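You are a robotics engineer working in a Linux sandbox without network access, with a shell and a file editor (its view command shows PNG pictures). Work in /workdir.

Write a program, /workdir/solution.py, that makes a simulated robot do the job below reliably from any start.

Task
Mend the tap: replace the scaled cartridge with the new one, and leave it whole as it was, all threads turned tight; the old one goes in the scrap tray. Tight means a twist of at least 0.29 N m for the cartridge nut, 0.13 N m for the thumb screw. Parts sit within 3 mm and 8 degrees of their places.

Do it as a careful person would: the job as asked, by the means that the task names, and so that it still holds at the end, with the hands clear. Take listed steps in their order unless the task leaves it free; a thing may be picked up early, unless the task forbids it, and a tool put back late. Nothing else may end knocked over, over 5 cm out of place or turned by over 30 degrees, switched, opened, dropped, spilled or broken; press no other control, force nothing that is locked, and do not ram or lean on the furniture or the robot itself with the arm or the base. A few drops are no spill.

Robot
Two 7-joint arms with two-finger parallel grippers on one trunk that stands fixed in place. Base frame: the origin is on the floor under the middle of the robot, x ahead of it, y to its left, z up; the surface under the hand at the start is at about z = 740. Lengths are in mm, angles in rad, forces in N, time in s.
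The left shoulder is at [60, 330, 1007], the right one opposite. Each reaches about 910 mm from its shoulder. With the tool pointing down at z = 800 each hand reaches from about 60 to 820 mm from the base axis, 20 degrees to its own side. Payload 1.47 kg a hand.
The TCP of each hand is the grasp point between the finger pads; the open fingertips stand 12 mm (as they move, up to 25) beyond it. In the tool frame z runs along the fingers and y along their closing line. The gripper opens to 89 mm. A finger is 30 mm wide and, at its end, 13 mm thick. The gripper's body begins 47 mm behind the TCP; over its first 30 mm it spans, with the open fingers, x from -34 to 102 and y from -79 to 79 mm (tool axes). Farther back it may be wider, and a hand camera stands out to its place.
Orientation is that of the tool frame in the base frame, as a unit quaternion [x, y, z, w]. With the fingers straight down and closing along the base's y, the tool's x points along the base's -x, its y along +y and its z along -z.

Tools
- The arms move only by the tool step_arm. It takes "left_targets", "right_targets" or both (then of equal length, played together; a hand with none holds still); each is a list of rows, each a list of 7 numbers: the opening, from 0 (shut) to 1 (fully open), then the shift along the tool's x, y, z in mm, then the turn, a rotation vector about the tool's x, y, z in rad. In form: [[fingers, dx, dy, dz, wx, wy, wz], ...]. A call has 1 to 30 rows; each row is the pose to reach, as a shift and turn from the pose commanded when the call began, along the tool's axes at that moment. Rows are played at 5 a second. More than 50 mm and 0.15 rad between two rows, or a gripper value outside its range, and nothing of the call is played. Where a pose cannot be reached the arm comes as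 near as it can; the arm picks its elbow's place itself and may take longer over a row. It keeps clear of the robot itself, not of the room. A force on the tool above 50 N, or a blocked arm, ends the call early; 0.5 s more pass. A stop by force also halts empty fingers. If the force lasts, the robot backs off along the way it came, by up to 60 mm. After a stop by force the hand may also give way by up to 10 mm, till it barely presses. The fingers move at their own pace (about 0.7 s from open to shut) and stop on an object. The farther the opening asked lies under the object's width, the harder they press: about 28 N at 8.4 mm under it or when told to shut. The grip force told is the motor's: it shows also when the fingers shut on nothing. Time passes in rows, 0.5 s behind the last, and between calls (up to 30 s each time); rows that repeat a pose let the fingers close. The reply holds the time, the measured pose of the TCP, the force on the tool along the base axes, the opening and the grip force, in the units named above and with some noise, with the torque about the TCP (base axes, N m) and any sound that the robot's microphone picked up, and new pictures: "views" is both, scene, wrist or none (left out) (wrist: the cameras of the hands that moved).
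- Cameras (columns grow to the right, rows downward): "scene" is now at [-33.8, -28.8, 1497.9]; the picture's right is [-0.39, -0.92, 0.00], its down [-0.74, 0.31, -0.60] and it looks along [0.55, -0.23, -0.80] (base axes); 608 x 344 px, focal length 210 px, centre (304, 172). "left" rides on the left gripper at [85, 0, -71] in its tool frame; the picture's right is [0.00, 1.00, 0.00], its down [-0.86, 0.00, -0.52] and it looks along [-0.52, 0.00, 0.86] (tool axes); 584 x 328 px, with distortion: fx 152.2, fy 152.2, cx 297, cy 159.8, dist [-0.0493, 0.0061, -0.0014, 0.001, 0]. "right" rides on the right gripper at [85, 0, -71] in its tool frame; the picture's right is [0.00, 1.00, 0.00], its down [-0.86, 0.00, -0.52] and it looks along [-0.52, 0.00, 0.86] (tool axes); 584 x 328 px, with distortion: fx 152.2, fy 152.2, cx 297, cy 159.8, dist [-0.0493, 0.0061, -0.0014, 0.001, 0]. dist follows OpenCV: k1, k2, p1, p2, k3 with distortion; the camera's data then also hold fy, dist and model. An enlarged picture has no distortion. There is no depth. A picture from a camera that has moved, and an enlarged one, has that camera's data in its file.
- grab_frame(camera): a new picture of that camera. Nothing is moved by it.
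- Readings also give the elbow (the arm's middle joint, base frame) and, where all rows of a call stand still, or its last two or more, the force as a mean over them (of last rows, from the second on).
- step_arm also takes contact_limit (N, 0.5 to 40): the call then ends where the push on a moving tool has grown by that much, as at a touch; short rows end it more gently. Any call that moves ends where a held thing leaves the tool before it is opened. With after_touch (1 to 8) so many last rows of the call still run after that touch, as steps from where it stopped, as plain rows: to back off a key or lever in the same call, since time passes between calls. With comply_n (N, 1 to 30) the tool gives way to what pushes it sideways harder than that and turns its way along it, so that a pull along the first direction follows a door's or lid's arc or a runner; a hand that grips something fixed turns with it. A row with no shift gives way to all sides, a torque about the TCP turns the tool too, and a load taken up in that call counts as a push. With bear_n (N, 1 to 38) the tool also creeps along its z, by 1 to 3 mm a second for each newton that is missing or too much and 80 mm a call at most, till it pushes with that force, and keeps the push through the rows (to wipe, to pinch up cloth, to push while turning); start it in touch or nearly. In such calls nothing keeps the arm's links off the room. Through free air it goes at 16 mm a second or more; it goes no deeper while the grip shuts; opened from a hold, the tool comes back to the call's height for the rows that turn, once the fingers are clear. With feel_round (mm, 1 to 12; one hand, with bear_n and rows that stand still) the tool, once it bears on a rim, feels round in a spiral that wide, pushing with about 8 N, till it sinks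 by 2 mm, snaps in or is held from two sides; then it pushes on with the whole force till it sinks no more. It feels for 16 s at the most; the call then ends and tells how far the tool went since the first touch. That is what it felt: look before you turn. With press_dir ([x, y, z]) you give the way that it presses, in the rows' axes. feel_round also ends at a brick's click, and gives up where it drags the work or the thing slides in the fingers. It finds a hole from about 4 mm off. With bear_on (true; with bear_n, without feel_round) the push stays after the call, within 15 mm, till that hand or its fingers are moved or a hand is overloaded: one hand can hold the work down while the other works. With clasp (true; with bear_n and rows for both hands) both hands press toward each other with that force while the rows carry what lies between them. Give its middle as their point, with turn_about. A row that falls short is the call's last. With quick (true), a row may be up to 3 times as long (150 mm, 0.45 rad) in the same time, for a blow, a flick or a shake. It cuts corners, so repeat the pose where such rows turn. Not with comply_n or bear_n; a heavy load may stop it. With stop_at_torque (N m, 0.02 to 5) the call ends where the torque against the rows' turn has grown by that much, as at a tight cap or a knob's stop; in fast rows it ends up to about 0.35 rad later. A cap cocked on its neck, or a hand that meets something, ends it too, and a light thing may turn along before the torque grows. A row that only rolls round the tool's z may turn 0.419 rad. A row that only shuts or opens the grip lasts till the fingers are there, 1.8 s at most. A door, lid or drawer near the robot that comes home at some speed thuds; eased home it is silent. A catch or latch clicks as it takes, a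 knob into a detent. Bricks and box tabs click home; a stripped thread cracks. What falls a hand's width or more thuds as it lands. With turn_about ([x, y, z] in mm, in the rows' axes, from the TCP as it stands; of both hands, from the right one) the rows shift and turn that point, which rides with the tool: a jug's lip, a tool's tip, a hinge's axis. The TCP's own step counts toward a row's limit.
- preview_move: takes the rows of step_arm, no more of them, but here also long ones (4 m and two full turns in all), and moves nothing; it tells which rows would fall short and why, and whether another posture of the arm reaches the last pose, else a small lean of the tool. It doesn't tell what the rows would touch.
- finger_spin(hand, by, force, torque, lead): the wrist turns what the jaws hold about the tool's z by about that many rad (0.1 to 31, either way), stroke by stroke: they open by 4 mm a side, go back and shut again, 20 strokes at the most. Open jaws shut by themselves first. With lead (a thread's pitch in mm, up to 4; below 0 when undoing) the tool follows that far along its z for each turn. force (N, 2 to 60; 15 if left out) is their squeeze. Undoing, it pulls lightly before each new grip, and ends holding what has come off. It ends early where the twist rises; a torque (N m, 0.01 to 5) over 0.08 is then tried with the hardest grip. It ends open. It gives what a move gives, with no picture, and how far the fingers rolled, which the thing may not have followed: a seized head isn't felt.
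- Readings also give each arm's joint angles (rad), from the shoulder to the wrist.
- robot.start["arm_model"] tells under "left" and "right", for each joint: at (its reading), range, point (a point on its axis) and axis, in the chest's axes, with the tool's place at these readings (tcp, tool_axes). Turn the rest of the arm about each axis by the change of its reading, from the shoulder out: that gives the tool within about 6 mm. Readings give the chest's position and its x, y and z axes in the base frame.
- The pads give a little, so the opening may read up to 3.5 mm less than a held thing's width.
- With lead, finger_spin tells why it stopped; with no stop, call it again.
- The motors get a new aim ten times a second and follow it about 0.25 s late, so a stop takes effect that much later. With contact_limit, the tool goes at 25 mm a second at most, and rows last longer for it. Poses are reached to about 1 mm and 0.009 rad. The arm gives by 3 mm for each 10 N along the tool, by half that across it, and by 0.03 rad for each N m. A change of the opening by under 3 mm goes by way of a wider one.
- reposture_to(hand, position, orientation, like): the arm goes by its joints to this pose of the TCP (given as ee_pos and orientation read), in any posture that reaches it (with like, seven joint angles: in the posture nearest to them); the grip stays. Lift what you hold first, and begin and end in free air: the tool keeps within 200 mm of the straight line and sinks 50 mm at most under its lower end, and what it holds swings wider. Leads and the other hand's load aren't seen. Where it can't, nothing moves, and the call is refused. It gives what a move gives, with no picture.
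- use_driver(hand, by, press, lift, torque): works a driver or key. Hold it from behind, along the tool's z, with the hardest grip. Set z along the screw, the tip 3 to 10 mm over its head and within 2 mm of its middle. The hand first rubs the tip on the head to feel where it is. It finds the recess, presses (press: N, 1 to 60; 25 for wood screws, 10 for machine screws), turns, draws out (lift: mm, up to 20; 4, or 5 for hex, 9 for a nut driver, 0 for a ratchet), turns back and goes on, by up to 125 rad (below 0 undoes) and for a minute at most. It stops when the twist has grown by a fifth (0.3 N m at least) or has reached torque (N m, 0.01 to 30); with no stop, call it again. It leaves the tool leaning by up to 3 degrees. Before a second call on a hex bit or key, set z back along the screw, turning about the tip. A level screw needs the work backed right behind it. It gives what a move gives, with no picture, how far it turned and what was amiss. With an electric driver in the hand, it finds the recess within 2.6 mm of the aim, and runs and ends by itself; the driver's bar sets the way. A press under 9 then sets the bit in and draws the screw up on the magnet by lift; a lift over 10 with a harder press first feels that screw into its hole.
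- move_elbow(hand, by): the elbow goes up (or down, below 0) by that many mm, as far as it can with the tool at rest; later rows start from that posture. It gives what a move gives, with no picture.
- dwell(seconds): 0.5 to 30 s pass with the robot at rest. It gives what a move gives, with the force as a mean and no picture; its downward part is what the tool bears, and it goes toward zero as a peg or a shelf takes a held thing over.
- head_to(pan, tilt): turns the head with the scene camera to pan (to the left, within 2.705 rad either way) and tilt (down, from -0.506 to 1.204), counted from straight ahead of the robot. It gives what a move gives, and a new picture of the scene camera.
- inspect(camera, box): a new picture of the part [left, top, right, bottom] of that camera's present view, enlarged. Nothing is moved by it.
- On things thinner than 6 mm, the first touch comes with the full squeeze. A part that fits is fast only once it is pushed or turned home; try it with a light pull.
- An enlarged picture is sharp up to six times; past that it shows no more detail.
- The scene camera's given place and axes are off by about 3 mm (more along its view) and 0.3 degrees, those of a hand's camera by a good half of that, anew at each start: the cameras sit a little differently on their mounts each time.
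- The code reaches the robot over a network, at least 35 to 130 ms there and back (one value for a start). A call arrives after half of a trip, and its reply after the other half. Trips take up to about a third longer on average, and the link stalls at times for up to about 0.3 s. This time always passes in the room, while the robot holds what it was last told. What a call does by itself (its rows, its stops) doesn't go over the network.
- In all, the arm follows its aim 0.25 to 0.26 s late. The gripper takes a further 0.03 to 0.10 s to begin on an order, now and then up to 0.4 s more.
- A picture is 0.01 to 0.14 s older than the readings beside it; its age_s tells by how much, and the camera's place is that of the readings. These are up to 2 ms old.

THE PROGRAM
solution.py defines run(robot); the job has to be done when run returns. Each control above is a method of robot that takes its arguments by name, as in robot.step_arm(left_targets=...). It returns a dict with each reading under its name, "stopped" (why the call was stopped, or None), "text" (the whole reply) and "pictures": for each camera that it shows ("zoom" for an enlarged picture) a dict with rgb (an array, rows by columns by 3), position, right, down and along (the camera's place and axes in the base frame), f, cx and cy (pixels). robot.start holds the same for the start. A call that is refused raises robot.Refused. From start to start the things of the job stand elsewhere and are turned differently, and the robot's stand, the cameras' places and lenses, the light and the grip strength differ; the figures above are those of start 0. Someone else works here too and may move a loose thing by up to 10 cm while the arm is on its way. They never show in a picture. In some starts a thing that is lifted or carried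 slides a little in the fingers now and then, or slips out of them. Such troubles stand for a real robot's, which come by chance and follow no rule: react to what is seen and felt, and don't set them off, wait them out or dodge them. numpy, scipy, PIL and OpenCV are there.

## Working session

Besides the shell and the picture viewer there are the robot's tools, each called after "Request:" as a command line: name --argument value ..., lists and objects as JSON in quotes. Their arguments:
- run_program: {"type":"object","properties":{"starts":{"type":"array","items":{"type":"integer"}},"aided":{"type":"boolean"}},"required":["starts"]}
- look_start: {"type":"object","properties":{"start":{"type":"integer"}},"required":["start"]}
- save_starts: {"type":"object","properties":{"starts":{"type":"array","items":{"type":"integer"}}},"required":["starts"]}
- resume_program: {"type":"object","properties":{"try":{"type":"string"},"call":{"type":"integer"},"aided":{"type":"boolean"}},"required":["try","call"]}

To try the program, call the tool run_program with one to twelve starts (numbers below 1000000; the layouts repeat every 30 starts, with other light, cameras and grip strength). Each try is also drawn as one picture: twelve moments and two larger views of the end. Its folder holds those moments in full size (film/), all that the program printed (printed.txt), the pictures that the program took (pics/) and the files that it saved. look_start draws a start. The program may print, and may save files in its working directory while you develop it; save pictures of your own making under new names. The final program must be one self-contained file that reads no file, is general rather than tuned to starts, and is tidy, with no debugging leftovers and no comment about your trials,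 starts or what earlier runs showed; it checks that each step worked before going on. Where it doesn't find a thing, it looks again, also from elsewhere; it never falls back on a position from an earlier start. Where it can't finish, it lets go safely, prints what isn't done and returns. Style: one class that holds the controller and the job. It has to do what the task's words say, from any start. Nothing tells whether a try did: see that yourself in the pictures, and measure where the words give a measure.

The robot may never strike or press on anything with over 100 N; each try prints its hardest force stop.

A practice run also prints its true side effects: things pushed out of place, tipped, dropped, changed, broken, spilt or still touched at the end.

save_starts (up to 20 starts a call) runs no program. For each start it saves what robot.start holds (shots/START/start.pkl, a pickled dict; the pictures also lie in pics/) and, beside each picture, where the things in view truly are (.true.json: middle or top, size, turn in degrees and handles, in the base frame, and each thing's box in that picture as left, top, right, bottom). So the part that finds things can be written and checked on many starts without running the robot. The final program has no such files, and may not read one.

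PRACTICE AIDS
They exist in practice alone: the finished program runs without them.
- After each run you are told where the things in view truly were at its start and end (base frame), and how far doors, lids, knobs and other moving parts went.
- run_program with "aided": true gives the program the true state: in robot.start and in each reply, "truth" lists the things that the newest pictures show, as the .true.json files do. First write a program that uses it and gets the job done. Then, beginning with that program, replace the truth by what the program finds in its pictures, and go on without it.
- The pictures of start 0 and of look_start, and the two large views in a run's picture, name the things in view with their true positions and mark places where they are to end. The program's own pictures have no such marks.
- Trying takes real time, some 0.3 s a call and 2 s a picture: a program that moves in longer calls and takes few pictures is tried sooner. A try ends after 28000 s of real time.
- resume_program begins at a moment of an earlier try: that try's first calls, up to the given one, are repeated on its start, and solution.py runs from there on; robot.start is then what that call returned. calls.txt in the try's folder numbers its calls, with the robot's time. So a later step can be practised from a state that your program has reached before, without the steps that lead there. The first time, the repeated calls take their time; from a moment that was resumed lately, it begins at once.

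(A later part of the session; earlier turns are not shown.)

```bash
cd /workdir && sed -n 1,480p src/40_job.py
```

```text
# ---------------------------------------------------------------- the job

def part(label, seat, width, tips, waist, entry, loose=0.0, pitch=0.0, tight=0.0, angles=None):
    """What the hands need to know of a part.

    seat: its height over the table when home; tips, waist: how far over its underside the fingertips
    end when it stands, and where they take it when it lies; entry, loose: how far over its seat it
    meets a narrow fit, and is let go; angles: where the camera may be, counted from its key or arm.
    """
    return SimpleNamespace(label=label, seat=seat, width=width, tips=tips, waist=waist, entry=entry,
                           loose=loose, pitch=pitch, tight=tight, angles=angles)


KEYED = (0, 0.3, -0.25, 0.6, PI, PI + 0.35, PI - 0.35, PI + 0.7, PI - 0.7)
ALL_ROUND = tuple(sorted(np.arange(-11, 13) * PI / 12, key=abs))
PARTS = {
    "screw": part("thumb screw", 129.0, 22.0, 15.0, 18.5, 13.0, loose=3.2, pitch=0.8, tight=0.13),
    "lever": part("lever", 125.0, 39.0, 2.5, 8.5, 16.0, angles=(0, 0.3, -0.25, PI, PI + 0.3, PI - 0.3)),
    "dome": part("cover dome", 88.0, 50.0, 8.0, 21.0, 26.0, loose=10.0, angles=ALL_ROUND),
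    "nut": part("cartridge nut", 92.0, 45.0, 3.5, 14.0, 16.0, loose=4.6, pitch=1.5, tight=0.29),
    "old": part("old cartridge", 75.0, 34.0, 28.0, 26.0, 26.0),
    "new": part("new cartridge", 75.0, 34.0, 23.0, 26.0, 26.0, loose=3.0, angles=KEYED),
}
COLOURS = {"new": "blue", "tray": "red", "board": "wood"}
SIDES = {"left": 1, "right": -1}
FACING = np.diag([1.0, -1.0, -1.0])
ROLL_LIMIT = 2.8
LONGEST_STRETCH = 647.0
CONVINCING = 0.33
STEEPEST = 1.12
PAD_POINTS = [(x, depth) for x in (0, 3, -3, 5.5, -5.5, 8, 11) for depth in (13, 10, 7, 5, 3.5)]


def angle_in(grasp):
    """The angle between a held part's axis and the back of the hand."""
    return lean((grasp[0], -grasp[1]))


def tool_at_rest(name, grasp, point, yaw, slant):
    """The pose of the tool that rests a part on a point, with its axis leaning by slant."""
    axes = turn_z(yaw) @ FINGERS_DOWN
    tilt = tilt_to(axes @ grasp[1][:, 2])
    axes = turn(-tilt * (1 - slant / max(np.linalg.norm(tilt), 1e-9))) @ axes
    return chain(resting(name, point, axes @ grasp[1]), inverse(grasp))


def overhang(name, grasp, slant):
    """How far over a surface a part has to be let go for the hand to stay clear of that surface."""
    tool = tool_at_rest(name, grasp, np.zeros(3), 0.0, slant)
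    return max(0.0, 1.5 - place(tool, hand_points(round(PARTS[name].width)))[:, 2].min())


class TapMender:
    def __init__(self, robot):
        self.robot, self.state = robot, dict(robot.start)
        self.aims, self.openings, self.lenses, self.mounts, self.shoulders = {}, {}, {}, {}, {}
        for self.hand in SIDES:
            picture, tool = robot.start["pictures"][self.hand], self.tool()
            self.aims[self.hand], self.openings[self.hand] = self.stance(), FULL_OPENING
            self.lenses[self.hand] = lens_of(picture)
            self.lenses[self.hand].camera = chain(inverse(tool), (picture["position"], camera_axes(picture)))
            self.mounts[self.hand] = np.r_[self.lenses[self.hand].camera[0], 0, 0, 0]
            self.shoulders[self.hand] = np.add(self.state["chest position"], np.dot(
                robot.start["arm_model"][self.hand]["point"][0], self.state["chest axes"]))
        self.trust = dict.fromkeys(SIDES, 1)
        self.table = 740.0
        self.poses, self.last_seen = {}, {}
        self.stations, self.references = [], []
        self.grid = self.mat = self.on_table = None
        self.held = self.grasp = None

    # ------------------------------------------------------------ the arms

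    def call(self, control, **arguments):
        reply = getattr(self.robot, control)(**arguments)
        self.state.update(reply)
        return reply

    def reading(self, name):
        return self.state[f"{self.hand}_{name}"]

    def tool(self):
        return np.array(self.reading("ee_pos"), float), Rotation.from_quat(self.reading("orientation")).as_matrix()

    def stance(self):
        """The measured stance; the last joint tells in which turn its yaw lies."""
        tool = self.tool()
        roll = SIDES[self.hand] * (PI + self.reading("joint angles")[6])
        return stance_of(tool, bearing(tool[0] - self.reading("elbow")) + roll)

    def middle_yaw(self, point):
        return bearing(point - self.shoulders[self.hand]) + SIDES[self.hand] * PI

    def stance_for(self, pose):
        return stance_of(pose, self.middle_yaw(pose[0]))

    def stretch(self, pose):
        """How far the wrist is from the shoulder."""
        wrist = local(pose, self.shoulders[self.hand]) + [0, 0, 247]
        return float(np.hypot(np.hypot(*wrist[:2]) - 76, wrist[2]))

    def reaches(self, pose):
        roll = self.stance_for(pose)[5] - self.middle_yaw(pose[0])
        return 130 < self.stretch(pose) < LONGEST_STRETCH and abs(roll) < ROLL_LIMIT - 0.04

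    def within_reach(self, pose, lowest):
        while self.stretch(pose) > LONGEST_STRETCH and pose[0][2] > lowest + 2:
            pose = raised(pose, -2)
        return pose

    def rows(self, stances):
        start = pose_of(self.aims[self.hand])
        return [[float(value) for value in (min(self.openings[self.hand] / FULL_OPENING, 1), *local(start, stance[:3]),
                                            *turn_of(start[1].T @ pose_of(stance)[1]))] for stance in stances]

    def follow(self, wanted, broke_off):
        """Keep track of the commanded stance, from which all rows count. The readings scatter about it."""
        aim, actual = wanted.copy(), self.stance()
        moved = np.linalg.norm(wanted[:3] - self.aims[self.hand][:3]) > 3
        actual[:3] -= np.multiply(self.reading("ft_force"), [0.15, 0.15, 0.3])
        if broke_off or np.linalg.norm(actual[:3] - aim[:3]) > 4:
            along = slice(0, 3) if apart(actual, aim) > 1.8 else slice(2, 3)
            aim[along], self.trust[self.hand] = actual[along], 1
        elif moved and np.linalg.norm(self.reading("ft_force")) < 2.5:
            self.trust[self.hand] = min(self.trust[self.hand] + 1, 4)
            aim += (self.stance() - aim) / self.trust[self.hand]
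        if np.abs(actual[3:] - aim[3:]).max() > 0.03:
            aim[3:] = actual[3:]
        self.aims[self.hand] = aim

    def play(self, stances, **guards):
        """Go through the stances. Tells whether a guard ended the move; any other stop is a failure."""
        for first in range(0, len(stances), 30):
            batch = stances[first:first + 30]
            stopped = self.call("step_arm", **{f"{self.hand}_targets": self.rows(batch)}, views="none", **guards)["stopped"]
            self.follow(batch[-1], stopped or "bear_n" in guards)
            if self.held and (self.reading("width") < 3 or "left the tool" in (stopped or "")):
                label = PARTS[self.held].label
                self.last_seen[self.held] = place(self.tool(), self.grasp[0])
                self.held = None
                raise RuntimeError(f"the {label} slipped out of the fingers")
            if stopped and not guards:
                raise RuntimeError(f"the {self.hand} arm was stopped: {stopped}")
            if stopped:
                return True
            if (self.held or "contact_limit" in guards) and np.linalg.norm(self.tool()[0] - batch[-1][:3]) > 14:
                raise RuntimeError(f"the {self.hand} arm does not reach")
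        return False

    def move(self, pose, stride=40, hold=0, **guards):
        stances = between(self.aims[self.hand], stance_of(pose, self.aims[self.hand][5]), stride)
        return self.play(stances + stances[-1:] * hold, **guards)

    def shift(self, up=0.0, roll=0.0, stride=40, hold=0, **guards):
        stances = between(self.aims[self.hand], self.aims[self.hand] + [0, 0, up, 0, 0, roll], stride)
        return self.play(stances + stances[-1:] * hold, **guards)

    def grip(self, opening):
        self.openings[self.hand] = min(opening, FULL_OPENING)
        self.shift()

    def clearance(self, tool, opening=None, ignore=(), empty=False):
        """How far the hand, and what it holds, is from the table and the known things."""
        points = hand_points(round(self.reading("width") if opening is None else opening))
        if self.held and not empty:
            points = np.concatenate([points, place(self.grasp, SHAPES[self.held].points[::2])])
        points = place(tool, points)
        least = points[:, 2].min() - self.table
        for solid, pose in self.things(*ignore):
            near = points[np.linalg.norm(points - place(pose, solid.middle), axis=1) < solid.size + 90]
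            least = min(least, distance_to(solid, local(pose, near)).min(initial=least))
        return least

    def way_to(self, pose):
        """Stances that lead up, across and down to a pose, clear of what is in the way. A held part stays low."""
        def over(stance, height):
            return np.r_[self.within_reach((at(stance, height), pose_of(stance)[1]), stance[2])[0], stance[3:]]

        def clear_height(one, other, least):
            return next((height for height in np.arange(least, least + 200, 10)
                         if all(self.clearance(pose_of(stance), width) > 7
                                for stance in between(over(one, height), over(other, height), 15))), least + 200)

        width = self.reading("width") if self.held else self.openings[self.hand]
        start, goal = self.aims[self.hand].copy(), self.stance_for(pose)
        low, high = sorted((start, goal), key=lambda stance: stance[2])
        spare, rolled = 0.14 * apart(low, high) / 40 + 0.3, low.copy()
        rolled[5] = np.clip(np.clip(low[5], high[5] - spare, high[5] + spare),
                            *(self.middle_yaw(low[:3]) + np.array([-ROLL_LIMIT, ROLL_LIMIT])))
        hang = max(25.0, place(self.grasp, SHAPES[self.held].points)[:, 2].max()) + 55 if self.held else 115
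        least = max(high[2], self.table + hang if apart(low, high) > 70 else 0)
        rolling = clear_height(low, rolled, low[2] if self.held else least)
        crossing = clear_height(rolled, high, max(rolling, least))
        corners = [low, over(low, rolling), over(rolled, rolling), over(rolled, crossing), over(high, crossing), high]
        corners = corners if low is start else corners[::-1]
        return [stance for one, other in zip(corners, corners[1:]) if np.abs(one - other).max() > 0.01
                for stance in between(one, other, 30 if self.held else 45)] + [goal]

    def travel(self, pose, opening=None):
        if opening is not None:
            self.openings[self.hand] = min(opening, FULL_OPENING)
        if abs(self.reading("joint angles")[2]) > (2.0 if self.held else 1.0):
            self.unwind()
        self.play(self.way_to(pose))

    def unwind(self):
        """Bring the arm back to its middle posture, high over the table, where the upper arm stands upright."""
        shoulder = self.shoulders[self.hand]
        direction = bearing(self.aims[self.hand][:3] - shoulder)
        point = at(shoulder + level(direction) * 430, self.table + 310)
        self.play(self.way_to((point, turn_z(self.middle_yaw(point)) @ FINGERS_DOWN)))
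        self.call("move_elbow", hand=self.hand, by=300)
        self.call("reposture_to", hand=self.hand, position=self.reading("ee_pos"), orientation=self.reading("orientation"),
                  like=[-SIDES[self.hand] * direction, 0.0, 0.0, 1.85, 0.0, 1.3, 0.0])
        self.follow(self.stance(), True)

    def use(self, hand):
        """Work with this hand from now on; the other one draws back to its own side."""
        if hand != self.hand:
            self.stand_by()
            self.hand = hand

    def stand_by(self):
        side = SIDES[self.hand]
        self.travel((at(self.shoulders[self.hand] + [270, side * 110, 0], self.table + 360),
                     turn_z(side * 0.95) @ FINGERS_DOWN), FULL_OPENING)

    # ------------------------------------------------------------ looking

    def things(self, *but):
        return [(SHAPES[name], pose) for name, pose in self.poses.items() if name not in but]

    def picture(self, centre, half):
        """An enlarged view about a pixel of the hand's camera, half as many pixels to each side."""
        size = self.lenses[self.hand].size
        half = np.minimum(half * size / size[1], size / 2)
        centre = np.clip(centre, half, size - half)
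        reply = self.robot.inspect(camera=self.hand, box=[int(x) for x in (*(centre - half), *(centre + half))])
        return make_view(reply["pictures"]["zoom"], self.tool(), self.reading("width"), self.mounts[self.hand])

    def look(self, point, radius):
        lens, point = self.lenses[self.hand], local(self.tool(), point)
        return self.picture(project(lens, point), max(radius / pixel_size(lens, point), 24))

    def overview(self, station):
        hand, position, yaw = station
        self.use(hand)
        self.travel(self.within_reach((position, turn_z(yaw) @ FINGERS_DOWN), self.table + 200),
                    None if self.held else FULL_OPENING)
        lens = self.lenses[hand]
        return self.picture(lens.centre - [0, 0.17 * lens.focal], 0.55 * lens.focal)

    def find_tap(self):
        """Find the tap roughly, by its plate, from above the table. A weak fit needs a second view that agrees."""
        fits = []
        for y in (60, -50, 240, 150):
            station = ("left", np.array([360.0, y, self.table + 410]), 0.0 if y < 200 else 0.4)
            view = self.overview(station)
            poses = [(np.array([520.0, y - 60, self.table]), turn_z(PI + angle)) for angle in np.arange(-3, 4) * 0.15]
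            shifts = level_grid(np.arange(-230, 231, 7), np.arange(-330, 331, 7)).reshape(-1, 3)
            pose, score = spot_standing(view, SHAPES["body"], poses, shifts, count=8)
            if score > 0.5 or any(apart(pose[0], other[0]) < 12 and min(score, its) > CONVINCING for other, its in fits):
                self.put_tap(pose)
                self.stations, self.references = [station], [view]
                return
            fits.append((pose, score))
        raise RuntimeError("the tap was not found")

    def put_tap(self, pose):
        self.poses["body"], self.table = pose, pose[0][2]
        self.poses.update({name: self.seat(name) for name in PARTS if name != "new"})

    def seat(self, name):
        return raised(self.poses["body"], PARTS[name].seat)

    def calibrate(self, hand, looks, doubt):
        """Look at the tap from several sides and solve for its pose and for the camera's mount together.

        looks: (yaw from the wrist's middle, tilt toward the shoulder); doubt: how far off the tap may be.
        """
        self.use(hand)
        tap, given, views = self.poses["body"], self.mounts[hand], []
        top = place(self.seat("screw"), UP * 25)
        for roll, tilt in looks:
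            up = np.cos(tilt) * UP + np.sin(tilt) * level(bearing(self.shoulders[hand] - top))
            axes = turn(tilt_to(up)) @ turn_z(self.middle_yaw(top) + roll) @ FINGERS_DOWN
            self.travel((top + 42 * up, axes), FULL_OPENING)
            views.append(self.look(top - UP * 60, 105))

        def unpack(x):
            for view in views:
                remount(view, given + x[:6])
            return tap[0] + x[6:9], turn_z(x[9]) @ tap[1]

        def misfit(x):
            pose = unpack(x)
            return np.concatenate([(project(view, place(pose, points)) - pixels).ravel() * weight
                                   for view, points, pixels, weight in marks] + [x / spread])

        spread, x = np.array([2, 2, 2, 0.004, 0.004, 0.004, doubt, doubt, doubt, doubt / 100]), np.zeros(10)
        for reach in (18, 3, 1):
            self.put_tap(unpack(x))
            marks = []
            for view in views:
                for name, points, weight in (("screw", UP[None] * 24, 2.5), ("body", BOLTS, 1.0)):
                    pose, score = spot([view], SHAPES[name], [self.poses[name]], level_shifts(reach, 1),
                                       (3, 3, 0, 0, 0, 0.03 * (name == "body")), self.things(name, "old"))
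                    points = points[in_sight(view, place(pose, points), self.things(name))]
                    if score > CONVINCING and len(points):
                        marks.append((view, local(self.poses["body"], place(self.poses[name], points)),
                                      project(view, place(pose, points)), weight))
            if len(marks) <= len(views):
                raise RuntimeError("the tap could not be measured")
            x = least_squares(misfit, x, x_scale=spread, loss="soft_l1").x
        self.put_tap(unpack(x))
        self.mounts[hand] = given + x[:6]
        for station, view in zip(self.stations, self.references):
            if station[0] == hand:
                remount(view, self.mounts[hand])

    def note_station(self, hand, ahead, aside, height, yaw):
        self.stations.append((hand, self.poses["body"][0] + [ahead, aside, height], yaw))
        self.references.append(self.overview(self.stations[-1]))

    def survey(self):
        """Find the tap and what stands about it, and keep pictures of the table to compare with later."""
        self.poses.clear()
        for hand in ("left", "right"):
            self.hand = hand
            self.stand_by()
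            self.call("move_elbow", hand=hand, by=300)
        self.hand = "left"
        self.find_tap()
        self.find_leaflet()
        self.calibrate("left", [(-2.4, 0), (-1.3, 0.35), (0, 0), (1.3, 0.35), (2.0, 0)], 10.0)
        self.note_station("left", -20, 20, 300, PI)
        self.note_station("left", -130, 300, 380, 0.75)
        self.calibrate("right", [(2.2, 0), (0.6, 0), (-1.0, 0)], 0.1)
        self.note_station("right", -130, -230, 380, -0.6)
        tap = self.poses["body"][0]
        self.grid = level_grid(tap[0] + np.arange(-330, 261, 3), tap[1] + np.arange(-480, 601, 3), self.table)
        self.mat = np.max([seen_from_above(view, colour_map(view, "green"), self.grid) for view in self.references], 0) > 0.5
        corners = cv2.findNonZero(cv2.erode(self.mat.astype(np.uint8), np.ones((7, 7))))
        self.on_table = cv2.fillConvexPoly(np.zeros(self.mat.shape, np.float32), cv2.convexHull(corners), 1.0)
        for name in ("tray", "board"):
            guesses = [fit for view in self.references for fit in self.candidates(name, view, None, False)]
            if guesses:
                self.poses[name] = max(guesses, key=lambda fit: fit[1])[0]

    def find_leaflet(self):
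        poses = [chain(self.poses["body"], (np.array([-140.0, -30, 0]), turn_z(angle) @ turn_y(-LEAFLET_LEAN)))
                 for angle in np.arange(-4, 5) * 0.05]
        shifts = level_grid(np.arange(-80, 81, 6), np.arange(-170, 171, 6)).reshape(-1, 3)
        pose, score = spot_standing(self.references[0], SHAPES["leaflet"], poses, shifts, self.things())
        if score > CONVINCING:
            self.poses["leaflet"] = pose

    def floor_at(self, point):
        """The height of the level surface under a point."""
        for name, (low, high), top in (("board", BOARD, 14.0), ("body", PLATE, PLATE[1][2]), ("tray", TRAY, 4.0)):
            if name in self.poses:
                x, y, _ = local(self.poses[name], point)
                if low[0] < x < high[0] and low[1] < y < high[1]:
                    return self.table + top
        return self.table

    def rests_near(self, name, view, point, reach):
        """The best fit of a thing that rests, any way up, near where the view shows a point."""
        solid, eye, poses = SHAPES[name], view.camera[0], []
        floors = {self.floor_at(point + level(a) * 20) for a in range(6)} if name in PARTS else {self.table}
        for floor in floors:
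            for pose in ways_to_rest(name, at(point, floor)):
                centre = place(pose, solid.middle)
                seen_at = eye + (point - eye) * (centre[2] - eye[2]) / (point[2] - eye[2])
                poses.append((pose[0] + seen_at - centre, pose[1]))
        tilt = 0.1 * (name in PARTS)
        return spot([view], solid, poses, level_shifts(reach, max(reach / 8, 2)), (10, 10, 0.3, tilt, tilt, 0.2),
                    self.things(name), count=6 if name in PARTS else 3)

    def candidates(self, name, view, earlier, closer):
        """Fits of a thing at the places where its colour shows or the table has changed, the best first."""
        solid, grid = SHAPES[name], self.grid + UP * 18
        weights = seen_from_above(view, colour_map(view, COLOURS[name]), grid) if name in COLOURS else changes(view, earlier, grid)
        points = peaks(weights * self.on_table, grid, 0.8 * min(solid.size, 30) if name in PARTS else 0.8 * solid.size, 9 if name not in COLOURS else 3)
        if name not in COLOURS:
            for other in set(PARTS) & set(self.poses) - {name}:
                known = project(view, place(self.poses[other], SHAPES[other].points))
                points = [point for point in points
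                          if np.linalg.norm(known - project(view, point), axis=1).min() * pixel_size(view, point) > 8]
            points = sorted(points, key=lambda point: apart(point, self.last_seen[name]))[:5]
        reach = max(0.45 * solid.size, 18)
        fits = [self.rests_near(name, self.look(point, solid.size + 45) if closer else view, point, reach) for point in points]
        return sorted((fit for fit in fits if fit[1] > 0.8 * CONVINCING), key=lambda fit: -fit[1])

    def search(self, name):
        """Yield places where a thing may be, from one station after the other."""
        order = list(zip(self.stations, self.references))
        if name in self.last_seen:
            order.sort(key=lambda entry: apart(entry[0][1] + level(entry[0][2]) * 100, self.last_seen[name]))
        for station, earlier in order:
            if not self.held or station[0] == self.hand:
                for pose, _ in self.candidates(name, self.overview(station), earlier, name in PARTS)[:2]:
                    yield pose

    def hand_for(self, name, point):
        """The left hand, or for the old cartridge the right, unless only the other one reaches."""
        first, second = ("right", "left") if name == "old" else ("left", "right")
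        return first if apart(point, self.shoulders[first]) < max(705, apart(point, self.shoulders[second])) else second

    def look_at(self, name, pose, yaw=None, shun=()):
        """Hold the camera over a thing, on a side from which it shows well, and take a picture."""
        solid, others = SHAPES[name], self.things(name)
        points, choices = place(pose, solid.points), []
        above = at(middle_of(name, pose), points[:, 2].max() + 42)
        wish = self.aims[self.hand][5] if yaw is None else self.middle_yaw(above) + wrap(yaw - self.middle_yaw(above))
        for angle in [wish, *(self.middle_yaw(above) + np.linspace(-2.6, 2.6, 9))]:
            tool = (above, turn_z(angle) @ FINGERS_DOWN)
            while self.clearance(tool, FULL_OPENING) < 12 and tool[0][2] < above[2] + 200:
                tool = raised(tool, 10)
            cost = (10 * (1 - unhidden(points, place(tool, self.mounts[self.hand][:3]), others).mean())
                    + 0.5 * abs(angle - wish) + 0.02 * (tool[0][2] - above[2]) + 100 * (not self.reaches(tool))
                    + sum(6 * max(0, 1.5 - abs(wrap(angle - stance_of(view.tool, 0)[5]))) for view in shun))
            choices.append((cost, tool))
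        self.travel(min(choices, key=lambda choice: choice[0])[1], FULL_OPENING)
        return self.look(place(pose, solid.middle), solid.size + 25)

    def examine(self, name, guess, trusted):
        """Measure a part near a guess. One view will do for a standing part that is where it was left."""
        solid, others = SHAPES[name], self.things(name)
        self.use(self.hand_for(name, guess[0]))
        keyed = PARTS[name].angles is not None and lean(guess) < 0.45
        views = [self.look_at(name, guess, bearing(-guess[1][:, 0]) if keyed else None)]
        tilt = 0.04 if name == "lever" else 0.01
        poses = [spun(guess, angle) for angle in ((0, 0.1, -0.1) if name == "lever" else (0,))]
        pose, score = spot(views, solid, poses, level_shifts(14, 1), (3, 3, 0.3, tilt, tilt, 0.1), others)
        if not (trusted and lean(guess) < 0.2 and score > CONVINCING + 0.05 and apart(pose[0], guess[0]) < 4):
            if not self.on_tap(guess):
                pose, score = max((pose, score), self.rests_near(name, views[0], place(guess, solid.middle), 20),
                                  key=lambda fit: fit[1])
            if score < 0.6 * CONVINCING:
                return None
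            views.insert(0, self.look_at(name, pose, shun=views))
            ray = place(pose, solid.middle) - views[1].camera[0]
            shifts = (np.arange(-20, 21, 1.5)[:, None, None] * ray / np.linalg.norm(ray) + level_shifts(3, 1.5)).reshape(-1, 3)
            pose, score = spot(views, solid, [pose], shifts, (5, 5, 5, 0.3, 0.3, 0.3), others, count=4)
            pose, score = refine(views, solid, pose, (3, 3, 3, 0.2, 0.2, 0.2), others)
            if score < CONVINCING:
                return None
            if lean(pose) < 0.07 and name != "lever":
                pose = refine(views, solid, righted(pose), (3, 3, 3, 0, 0, 0.1), others)[0]
        while name == "new" and lean(pose) < 0.45:
            pose, clear = turn_to_key(views[::-1], pose, others)
            if clear > CONVINCING or len(views) > 3:
                break
            views.insert(0, self.look_at(name, pose, shun=views))
        return pose

    def on_tap(self, pose):
        return apart(pose[0], self.poses["body"][0]) < 20 and pose[0][2] > self.table + 60 and lean(pose) < 0.6

    def locate(self, name):
        """Look where a part was left; if it isn't there, search the tap and the table."""
        guess = self.poses.pop(name, None)
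        pose = guess and self.examine(name, guess, True)
        if guess:
            self.last_seen[name] = guess[0]
        if not pose and name in self.last_seen and apart(self.last_seen[name], self.poses["body"][0]) < 50:
            pose = self.fallen_on_tap(name)
        for _ in range(2):
            for guess in () if pose else self.search(name):
                pose = self.examine(name, guess, False)
                if pose:
                    break
        if not pose:
            raise RuntimeError(f"the {PARTS[name].label} was not found")
        self.poses[name] = pose
        return pose

    def fallen_on_tap(self, name):
        self.use(self.hand_for(name, self.poses["body"][0]))
```

```bash
cd /workdir && sed -n 479,960p src/40_job.py
```

```text
    def fallen_on_tap(self, name):
        self.use(self.hand_for(name, self.poses["body"][0]))
        seat = self.seat(name)
        view = self.look_at(name, raised(seat, 8))
        poses = [spun(seat, angle) for angle in (np.arange(-6, 7) * 0.1 if name == "lever" else (0,))]
        shifts = (np.arange(-1, PARTS[name].entry + 8, 1.5)[:, None, None] * UP + level_shifts(4.5, 1.5)).reshape(-1, 3)
        pose, score = spot([view], SHAPES[name], poses, shifts, (2, 2, 3, 0.2, 0.2, 0.2), self.things(name), count=5)
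        return self.examine(name, pose, False) if score > 0.8 * CONVINCING else None

    def in_hand(self):
        """Measure how the held part sits in the fingers; it may have slid down or swung about them."""
        solid, tool, others = SHAPES[self.held], self.tool(), self.things()
        expected = chain(tool, self.grasp)
        view = self.look(place(expected, solid.middle) - UP * 4, min(solid.size, 38) + 14)
        spin = 0.08 * (PARTS[self.held].angles is not None)
        pose, score = spot([view], solid, [expected], level_shifts(1.5, 0.5), (0.8, 0.6, 0.3, 0.005, 0.02, spin),
                           others, tool[1], count=2)
        pads = place(tool, UP * 15)
        swings = [turn(tool[1][:, 1] * angle) for angle in np.arange(-4, 5) * 0.1]
        poses = [(pads + swing @ (expected[0] - pads), swing @ expected[1]) for swing in swings]
        shifts = np.array([tool[1][:, 0] * x - UP * z for z in np.arange(-3, 26, 1.0) for x in np.arange(-4, 5, 1.0)])
        slid, slid_score = spot([view], solid, poses, shifts, (2, 0.6, 3, 0.01, 0.1, spin), others, tool[1], count=6)
        if slid_score > score + 0.08:
            pose, score = slid, slid_score
        self.grasp = chain(inverse(tool), pose)
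        return score

    # ------------------------------------------------------------ handling

    def slant_for(self, name, grasp):
        """How a part's axis is to lean when it is put down: upright if the hand can lean that far, else lying.
        A lever that was upside down is stood on the tip of its arm, past the point where it falls upright."""
        angle = angle_in(grasp)
        if angle < (STEEPEST if self.hand == "left" else 0.7):
            return 0.0
        if angle > PI / 2 + STEEPEST:
            return PI
        return angle - 1.3 if name == "lever" else PI / 2

    def ways_to_grip(self, name, pose):
        """Lists of tool poses that hold a part, the best first. The left hand takes one that doesn't stand
        with a lean toward its top, so that it can be stood up; failing that, from straight above."""
        data = PARTS[name]
        tip = tip_depth(data.width)
        if lean(pose) < 0.45:
            if data.angles:
                seat = self.seat(name)
                roll_at_seat = bearing(-seat[1][:, 0]) - self.middle_yaw(seat[0])
                angles = [angle for angle in data.angles if abs(wrap(roll_at_seat + angle)) < ROLL_LIMIT]
            else:
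                angles = np.add(ALL_ROUND, bearing(local(pose, pose[0] - level(self.aims[self.hand][5]))))
            return [[chain(pose, (UP * (data.tips + higher + tip), turn_z(angle) @ FACING))
                     for higher in (0, 3, 6) for angle in angles]]
        if lean(pose) < 2.8:
            directions = [bearing(pose[1][:, 2])]
        else:
            directions = [bearing(-pose[1][:, 0])] if name == "lever" else np.arange(12) * PI / 6

        def tools(tilt, directions):
            def merit(entry):
                grasp = chain(inverse(tool(directions[0], *entry)), pose)
                return min(15 - abs(entry[0]), entry[1]) - overhang(name, grasp, self.slant_for(name, grasp))

            def tool(direction, x, depth):
                axes = turn_z(direction) @ turn_y(tilt) @ FACING
                return place(pose, UP * data.waist) - axes @ [x, 0, tip - depth], axes

            return [tool(direction, *entry) for entry in sorted(PAD_POINTS, key=merit, reverse=True)
                    for direction in directions]

        from_above = tools(0.0, [direction + back for back in (0, PI) for direction in directions][:12])
        if self.hand == "right" or name == "old":
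            return [from_above]
        return [tools(0.6, directions) + tools(0.48, directions), from_above]

    def grip_for(self, name, pose):
        """The best pose of the tool at a part that leaves the fingers room, and how much wider they may open."""
        width = PARTS[name].width
        for tools in self.ways_to_grip(name, pose):
            tools = [tool for tool in tools if self.reaches(tool)]
            for margin, play in ((2.5, 16), (1.2, 16), (1.2, 8), (-0.5, 6)):
                shut = 0.0 if self.on_tap(pose) else margin
                for tool in tools:
                    if all(self.clearance((place(tool, -UP * back), tool[1]), width + gap, (name,)) > least
                           for back, gap, least in ((0, 0, shut), (0, play, margin), (25, play, margin))):
                        return tool, play
        raise RuntimeError(f"there is no room for the fingers at the {PARTS[name].label}")

    def pick_up(self, name, pose):
        data = PARTS[name]
        tool, play = self.grip_for(name, pose)
        inner = local(tool, place(pose, SHAPES[name].points))
        before = place(tool, -UP * (tip_depth(data.width) - inner[np.abs(inner[:, 0]) < 20, 2].min() + 8)), tool[1]
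        self.travel(before, data.width + play)
        if self.move(tool, stride=5, contact_limit=5):
            self.shift(up=2.5)
        grasp = chain(inverse(self.tool()), pose)
        self.grip(0)
        if not data.width - 5 < self.reading("width") < data.width + 4.5:
            raise RuntimeError(f"the fingers did not close on the {data.label}")
        self.hold(name, grasp)

    def hold(self, name, grasp):
        """Note a part as held; the fingers have centred it and set its axis square to their closing line."""
        centre = middle_of(name, grasp) * [1, 0, 1]
        axis = grasp[1][:, 2] * [1, 0, 1]
        axes = turn(np.cross(grasp[1][:, 2], axis / np.linalg.norm(axis))) @ grasp[1]
        self.held, self.grasp = name, (centre - axes[:, 2] * SHAPES[name].middle[2], axes)
        self.poses.pop(name, None)

    def clear_over(self, tool, least):
        """The lowest pose straight over this one, by least or more, at which the hand and its part are clear."""
        poses = [raised(tool, height) for height in np.arange(least, 95, 2.0)]
        return next((pose for pose in poses if self.clearance(pose) > 8), poses[-1])

    def lift(self):
        if self.move(self.clear_over(pose_of(self.aims[self.hand]), 15), stride=6, contact_limit=35):
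            raise RuntimeError(f"the {PARTS[self.held].label} is stuck")

    def let_go(self):
        """Open the fingers and draw back; the part stays where it is."""
        name, tool = self.held, self.tool()
        pose = self.poses[name] = chain(tool, self.grasp)
        self.held = None
        self.move((tool[0] + UP * 0.3, pose_of(self.aims[self.hand])[1]))
        self.grip(PARTS[name].width + 14)
        self.draw_back(tip_depth(PARTS[name].width) - local(tool, place(pose, SHAPES[name].points))[:, 2].min() + 8)

    def draw_back(self, distance):
        tool = pose_of(self.aims[self.hand])
        self.move(self.within_reach((place(tool, -UP * distance), tool[1]), tool[0][2]), stride=20)

    def hand_pose(self, point, yaw, slant=0.0):
        return raised(tool_at_rest(self.held, self.grasp, point, yaw, slant), overhang(self.held, self.grasp, slant))

    def yaw_at(self, point, slant, hover, margin, ignore=()):
        """A yaw with which the hand can rest its part on a point, or None."""
        middle = self.middle_yaw(point)
        steep = abs(angle_in(self.grasp) - slant) > 0.4
        wish = middle if steep else self.aims[self.hand][5]
        for yaw in sorted(middle + np.linspace(-2.6, 2.6, 15), key=lambda yaw: abs(yaw - wish)):
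            tool = raised(self.hand_pose(point, yaw, slant), hover)
            if (self.reaches(tool) and not (steep and (self.stretch(tool) < 300 or abs(yaw - middle) > 1.9))
                    and self.clearance(tool, PARTS[self.held].width + 14, ignore) > margin
                    and (slant < PI / 2 or self.could_regrip(resting(self.held, point, tool[1] @ self.grasp[1])))):
                return yaw
        return None

    def could_regrip(self, pose):
        """Whether the hand would get its best grip on the held part if that lay so, or a little turned."""
        origin, axes = raised(self.ways_to_grip(self.held, pose)[0][0], 20)
        tools = [(origin, turn_z(angle) @ axes) for angle in (-0.4, 0, 0.4)]
        return all(self.reaches(tool) and self.clearance(tool, PARTS[self.held].width + 16, empty=True) > 8 for tool in tools)

    def free_spots(self, name):
        """Points on the bare mat with room for a part and the fingers, the nearest to the tap first."""
        bare = self.mat.copy()
        for solid, pose in self.things("leaflet"):
            corners = (place(pose, solid.points)[:, :2] - self.grid[0, 0, :2]) / apart(self.grid[0, 0], self.grid[0, 1])
            bare &= cv2.fillConvexPoly(np.ones(bare.shape, np.uint8), cv2.convexHull(corners.astype(np.int32)), 0) > 0
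        room = cv2.distanceTransform(np.pad(bare, 1).astype(np.uint8), cv2.DIST_L2, 5)[1:-1:5, 1:-1:5].ravel() * 3
        points, need = self.grid[::5, ::5].reshape(-1, 3), 52
        owner = self.shoulders["right" if name == "old" else "left"]
        tap = self.poses["body"][0]
        cost = (np.linalg.norm(points - tap, axis=1) + 3 * np.maximum(70 - room, 0) + 2 * np.maximum(tap[0] - 170 - points[:, 0], 0)
                + 4 * np.maximum(points[:, 0] - tap[0], 0))
        return [points[i] for i in np.argsort(cost) if room[i] > need and 250 < apart(points[i], owner) < 690]

    def is_bare(self, points):
        """Whether the mat shows at these points, as far as they are in sight."""
        view = self.look(points.mean(0), 90)
        points = points[in_sight(view, points, self.things() + [(SHAPES[self.held], chain(view.tool, self.grasp))])]
        return len(points) < 10 or lookup(colour_map(view, "green"), project(view, points)).mean() > 0.8

    def set_down(self, point, yaw, slant=0.0):
        self.travel(raised(self.hand_pose(point, yaw, slant), 22))
        self.in_hand()
        tool = self.hand_pose(point, yaw, slant)
        self.move(raised(tool, 12), stride=10, contact_limit=4)
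        self.move(raised(tool, -8), stride=3, contact_limit=2.5)
        name = self.held
        self.let_go()
        axes = self.poses[name][1] @ turn_y(0.1 * (name == "lever"))
        self.poses[name] = resting(name, point, axes)

    def park(self):
        """Put the held part down: the screw in its socket, the old cartridge in the tray, else on the mat."""
        slant = self.slant_for(self.held, self.grasp)
        if self.held == "screw" and slant == 0 and self.hand == "left":
            self.put_in_socket()
        elif self.held == "old" and self.hand == "right":
            self.put_in_tray(slant)
        else:
            self.put_on_mat(slant)

    def put_on_mat(self, slant):
        tried = []
        for point in self.free_spots(self.held):
            if any(apart(point, other) < 35 for other in tried):
                continue
            tried.append(point)
            yaw = self.yaw_at(point, slant, 14, 10)
            if yaw is not None:
                self.travel(raised(self.hand_pose(point, yaw, slant), 75))
                if self.is_bare(point + level_shifts(40, 5)):
                    return self.set_down(point, yaw, slant)
        raise RuntimeError(f"there is no free place for the {PARTS[self.held].label}")

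    def find_tray(self):
        self.last_seen["tray"] = self.poses.get("tray", self.poses["body"])[0]
        pose = next(self.search("tray"), None)
        if pose is None:
            raise RuntimeError("the scrap tray was not found")
        self.poses["tray"] = pose

    def put_in_tray(self, slant):
        def aim():
            middle, shoulder = place(self.poses["tray"], UP * 4), self.shoulders[self.hand]
            return middle + level(bearing(shoulder - middle)) * np.clip(apart(shoulder, middle) - 680, 0, 22)

        for _ in range(3):
            yaw = self.yaw_at(aim(), slant, 10, 4)
            if yaw is None:
                raise RuntimeError("the scrap tray is out of reach")
            self.travel(raised(self.hand_pose(aim(), yaw, slant), 110))
            view = self.look(aim(), 110)
            pose, score = spot([view], SHAPES["tray"], [self.poses["tray"]], level_shifts(24, 3), (10, 10, 0, 0, 0, 0.2),
                               [(SHAPES["old"], chain(view.tool, self.grasp))])
            if score > CONVINCING + 0.1:
                self.poses["tray"] = pose
                return self.set_down(aim(), yaw, slant)
            self.find_tray()
        raise RuntimeError("the scrap tray does not show where it was seen")

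    def lower_into(self, tool, entry, force):
        """Lower the held part along a vertical to a pose of the tool. Gives how far short of it the tool stopped."""
        if not self.move(raised(tool, entry + 2.5), stride=5, contact_limit=force):
            self.move(raised(tool, -4), stride=3, contact_limit=force)
        return self.tool()[0][2] - tool[0][2]

    def find_socket(self, view=None):
        """Measure the screw's socket on the kit board; if it isn't there, find the board anew."""
        def fit(seen, pose, reach):
            return spot([seen], SHAPES["socket"], [pose], level_shifts(reach, 1), (3, 3, 0.2, 0, 0, 0), self.things("socket", "screw"))

        if view is not None:
            pose, score = fit(view, self.poses["socket"], 10)
            if score > CONVINCING:
                self.poses["socket"] = pose
                return True
        for board in self.search("board"):
            ends = [spun(board, angle) for angle in (0, PI)]
            guesses = [(place(end, SOCKET_ON_BOARD), np.eye(3)) for end in ends]
            self.poses["board"] = board
            pose, score = max((fit(self.look(guess[0], 40), guess, 14) for guess in guesses), key=lambda each: each[1])
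            if score > CONVINCING + 0.1:
                self.poses["socket"] = pose
                return False
        raise RuntimeError("the socket for the thumb screw was not found")

    def put_in_socket(self):
        """Stand the screw in its socket, and let go only when it has sunk in."""
        for attempt in range(12):
            yaw = self.yaw_at(self.poses["socket"][0] + UP * SCREW_IN_SOCKET, 0.0, 7, 2, ("socket",))
            if yaw is None:
                raise RuntimeError("there is no room for the hand at the socket")
            self.travel(raised(self.hand_pose(self.poses["socket"][0], yaw), 32))
            if not self.find_socket(self.look(self.poses["socket"][0] + UP * 12, 30)):
                continue
            self.in_hand()
            aside = level(2.4 * attempt) * 0.45 * np.sqrt(attempt)
            point = self.poses["socket"][0] + UP * SCREW_IN_SOCKET
            if self.lower_into(self.hand_pose(point + aside, yaw), 13, 3) < 7.5:
                self.let_go()
                self.poses["screw"] = point, np.eye(3)
                return
            self.shift(up=18, stride=10)
        raise RuntimeError("the thumb screw did not go into its socket")

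    def take(self, name, pose):
        if self.on_tap(pose) and PARTS[name].pitch and lean(pose) < 0.1:
            self.unscrew(name, pose[0][2] - self.seat(name)[0][2])
        else:
            self.pick_up(name, pose)
        self.lift()

    # ------------------------------------------------------------ threads

    def take_thread(self, name, height, way):
        """Shut the fingers on a threaded part with the wrist wound back; gives the stroke that it has that way."""
        data = PARTS[name]
        centre = place(self.seat(name), UP * (max(height, 0) + data.tips + tip_depth(data.width)))
        if apart(self.tool()[0], centre) > 4 or self.tool()[0][2] > centre[2] + 8:
            above = at(centre, self.seat(name)[0][2] + SHAPES[name].points[:, 2].max() + height + 32)
            self.travel((above, turn_z(self.middle_yaw(centre) - way * 2.4) @ FINGERS_DOWN), data.width + 12)
            if self.move((centre, pose_of(self.aims[self.hand])[1]), stride=5, contact_limit=5):
                raise RuntimeError(f"something is in the way at the {data.label}")
        else:
            self.grip(data.width + 10)
        start = self.aims[self.hand]
        wound = np.r_[centre, 0, 0, start[5] - way * ROLL_LIMIT - self.reading("joint angles")[6]]
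        self.play([np.r_[wound[:5], start[5]]] + between(np.r_[wound[:5], start[5]], wound, 40))
        self.grip(0)
        if abs(self.reading("width") - data.width + 1) > 4:
            raise RuntimeError(f"the fingers did not close on the {data.label}")
        return way * ROLL_LIMIT - self.reading("joint angles")[6]

    def unscrew(self, name, height):
        """Turn a part out, stroke by stroke, until a light pull finds it free."""
        data = PARTS[name]
        for _ in range(12):
            stroke = self.take_thread(name, height, 1)
            grasp = chain(inverse(self.tool()), raised(self.seat(name), height))
            rise, low = data.pitch * stroke / (2 * PI), self.aims[self.hand][2]
            self.shift(up=rise + 2.5, roll=stroke, hold=2)
            if self.reading("mean force")[2] > -2.5:
                self.shift(up=3, hold=2)
                if self.reading("mean force")[2] > -2.5:
                    return self.hold(name, grasp)
            rise = min(rise, max(data.loose - height, 0))
            self.shift(up=low + rise - self.aims[self.hand][2])
            height += rise
        raise RuntimeError(f"the {data.label} does not come off")

    def pull_tight(self, name, height):
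        """Turn on in small steps and measure the twist; tells whether it has got well over what counts as tight."""
        tight, twists = PARTS[name].tight, []
        self.take_thread(name, height, -1)
        for _ in range(20):
            self.shift(roll=-0.05)
            twists.append(self.reading("moment")[2])
            if sum(twist > 1.5 * tight + 0.04 for twist in twists) >= 3:
                return True
        return sorted(twists)[-3] > tight + 0.09 or np.mean(twists[-12:]) > tight + 0.025

    def screw_home(self, name):
        data = PARTS[name]
        height = data.loose
        for count in range(11):
            stroke = self.take_thread(name, height, -1)
            yaw = self.aims[self.hand][5]
            stopped = self.shift(roll=stroke, bear_n=4, stop_at_torque=0.12 + 0.45 * data.tight)
            height = max(height + data.pitch * (self.aims[self.hand][5] - yaw) / (2 * PI), 0)
            self.shift(up=self.tool()[0][2] - self.aims[self.hand][2])
            if (stopped or count > 5) and self.pull_tight(name, height):
                self.grip(data.width + 14)
                return self.draw_back(25)
        raise RuntimeError(f"the {data.label} does not come tight")

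    # ------------------------------------------------------------ the steps

    def prepare(self):
        """Make sure of the tray, the socket and the new cartridge before the tap is opened."""
        if "tray" not in self.poses:
            self.find_tray()
        if "socket" not in self.poses:
            self.find_socket()
        self.set_aside("new")

    def is_parked(self, name, pose):
        x, y, z = local(self.poses["tray"], middle_of(name, pose))
        in_tray = abs(x) < TRAY[1][0] - 5 and abs(y) < TRAY[1][1] - 5 and z < 42
        from_socket = apart(pose[0], self.poses["socket"][0])
        if name == "old":
            return in_tray
        if name == "screw":
            return from_socket < 6 and lean(pose) < 0.3
        return lean(pose) < 0.2 and not in_tray and from_socket > 36 and apart(pose[0], self.poses["body"][0]) > 90

    def set_aside(self, name):
        """Bring a part to its place off the tap, and see it there."""
        for _ in range(7):
            pose = self.locate(name)
            if self.is_parked(name, pose):
                return
            self.take(name, pose)
            self.park()
        raise RuntimeError(f"the {PARTS[name].label} does not stay where it is put")

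    def scrap_old(self):
        self.find_tray()
        self.set_aside("old")

    def fetch(self, name):
        """Take a part upright into the left hand, standing it up or passing it over first."""
        for _ in range(7):
            pose = self.locate(name)
            self.take(name, pose)
            if lean(pose) < 0.45 and self.hand == "left":
                return
            self.park()
        raise RuntimeError(f"the {PARTS[name].label} could not be stood up")

    def insert(self, name):
        """Lower the held part onto the tap until it has entered, feeling round where it lands on a rim."""
        data, seat = PARTS[name], self.seat(name)
        yaw = self.middle_yaw(seat[0]) + (2.4 if data.pitch else -2.2)

        def home():
            return chain(seat, inverse(self.grasp)) if data.angles else self.hand_pose(seat[0], yaw)

        for attempt in range(4):
            self.travel(self.clear_over(home(), data.entry + 10))
            self.in_hand()
            tool = chain(spun(seat, (0, 0, 0.05, -0.05)[attempt]), inverse(self.grasp)) if data.angles else home()
            short = self.lower_into(tool, data.entry, 5)
            if short > data.loose + 2.8:
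                self.shift(hold=2, bear_n=8, feel_round=2 + attempt)
                short = self.tool()[0][2] - tool[0][2]
            if short < data.loose + 2.8:
                return
            self.lift()
        raise RuntimeError(f"the {data.label} does not go on")

    def sits(self, name, height=0.0):
        """Look whether a part sits on the tap at that height over its seat, straight and turned right."""
        data, seat = PARTS[name], self.seat(name)
        view = self.look_at(name, seat, bearing(-seat[1][:, 0]) if data.angles else None)
        tilt = 0.04 if name == "lever" else 0.02
        pose, score = spot([view], SHAPES[name], [seat], np.arange(-2, data.entry + 4, 0.7)[:, None] * UP,
                           (0.4, 0.4, 3, tilt, tilt, 0.1), self.things(name))
        if score < CONVINCING:
            self.poses.pop(name, None)
            self.last_seen[name] = seat[0]
            return False
        self.poses[name] = pose
        turned = abs(turn_of(pose[1] @ seat[1].T)[2]) if data.angles else 0
        return abs(pose[0][2] - seat[0][2] - height) < 2.0 and lean(pose) < 0.09 and turned < 0.11

    def put_on(self, name):
        data = PARTS[name]
        self.fetch(name)
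        self.insert(name)
        if name == "dome":
            self.shift(hold=6, bear_n=24)
        self.let_go()
        if data.pitch:
            self.screw_home(name)
        if not self.sits(name):
            raise RuntimeError(f"the {data.label} does not sit right")

    def lay_aside(self):
        """Rest the held part on the mat just as it is held."""
        for point in self.free_spots(self.held)[:1]:
            self.set_down(point, self.middle_yaw(point), angle_in(self.grasp))

    def make_safe(self):
        """After a failed step: put down what is held, open the fingers and draw back."""
        for actions in ((self.lift, self.park), (self.lift, self.lay_aside), (self.let_go,)):
            with suppress(RuntimeError, self.robot.Refused):
                for action in actions if self.held else ():
                    action()
        with suppress(RuntimeError, self.robot.Refused):
            self.grip(max(self.reading("width") + 14, 30))
            self.draw_back(40)

    def work(self):
        steps = [("survey the table", self.survey, ()), ("check the new cartridge", self.prepare, ())]
        steps += [(f"take off the {PARTS[name].label}", self.set_aside, (name,)) for name in ("screw", "lever", "dome", "nut")]
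        steps += [("put the old cartridge in the scrap tray", self.scrap_old, ())]
        steps += [(f"fit the {PARTS[name].label}", self.put_on, (name,)) for name in ("new", "nut", "dome", "lever", "screw")]
        for index, (title, step, arguments) in enumerate(steps):
            for _ in range(8):
                try:
                    step(*arguments)
                    break
                except (RuntimeError, self.robot.Refused) as trouble:
                    print(f"Trying to {title}: {trouble}.")
                    self.make_safe()
            else:
                print("Not done: " + "; ".join(title for title, _, _ in steps[index:]) + ".")
                break
        else:
            print("The tap is mended.")
        self.stand_by()


def run(robot):
    TapMender(robot).work()
```

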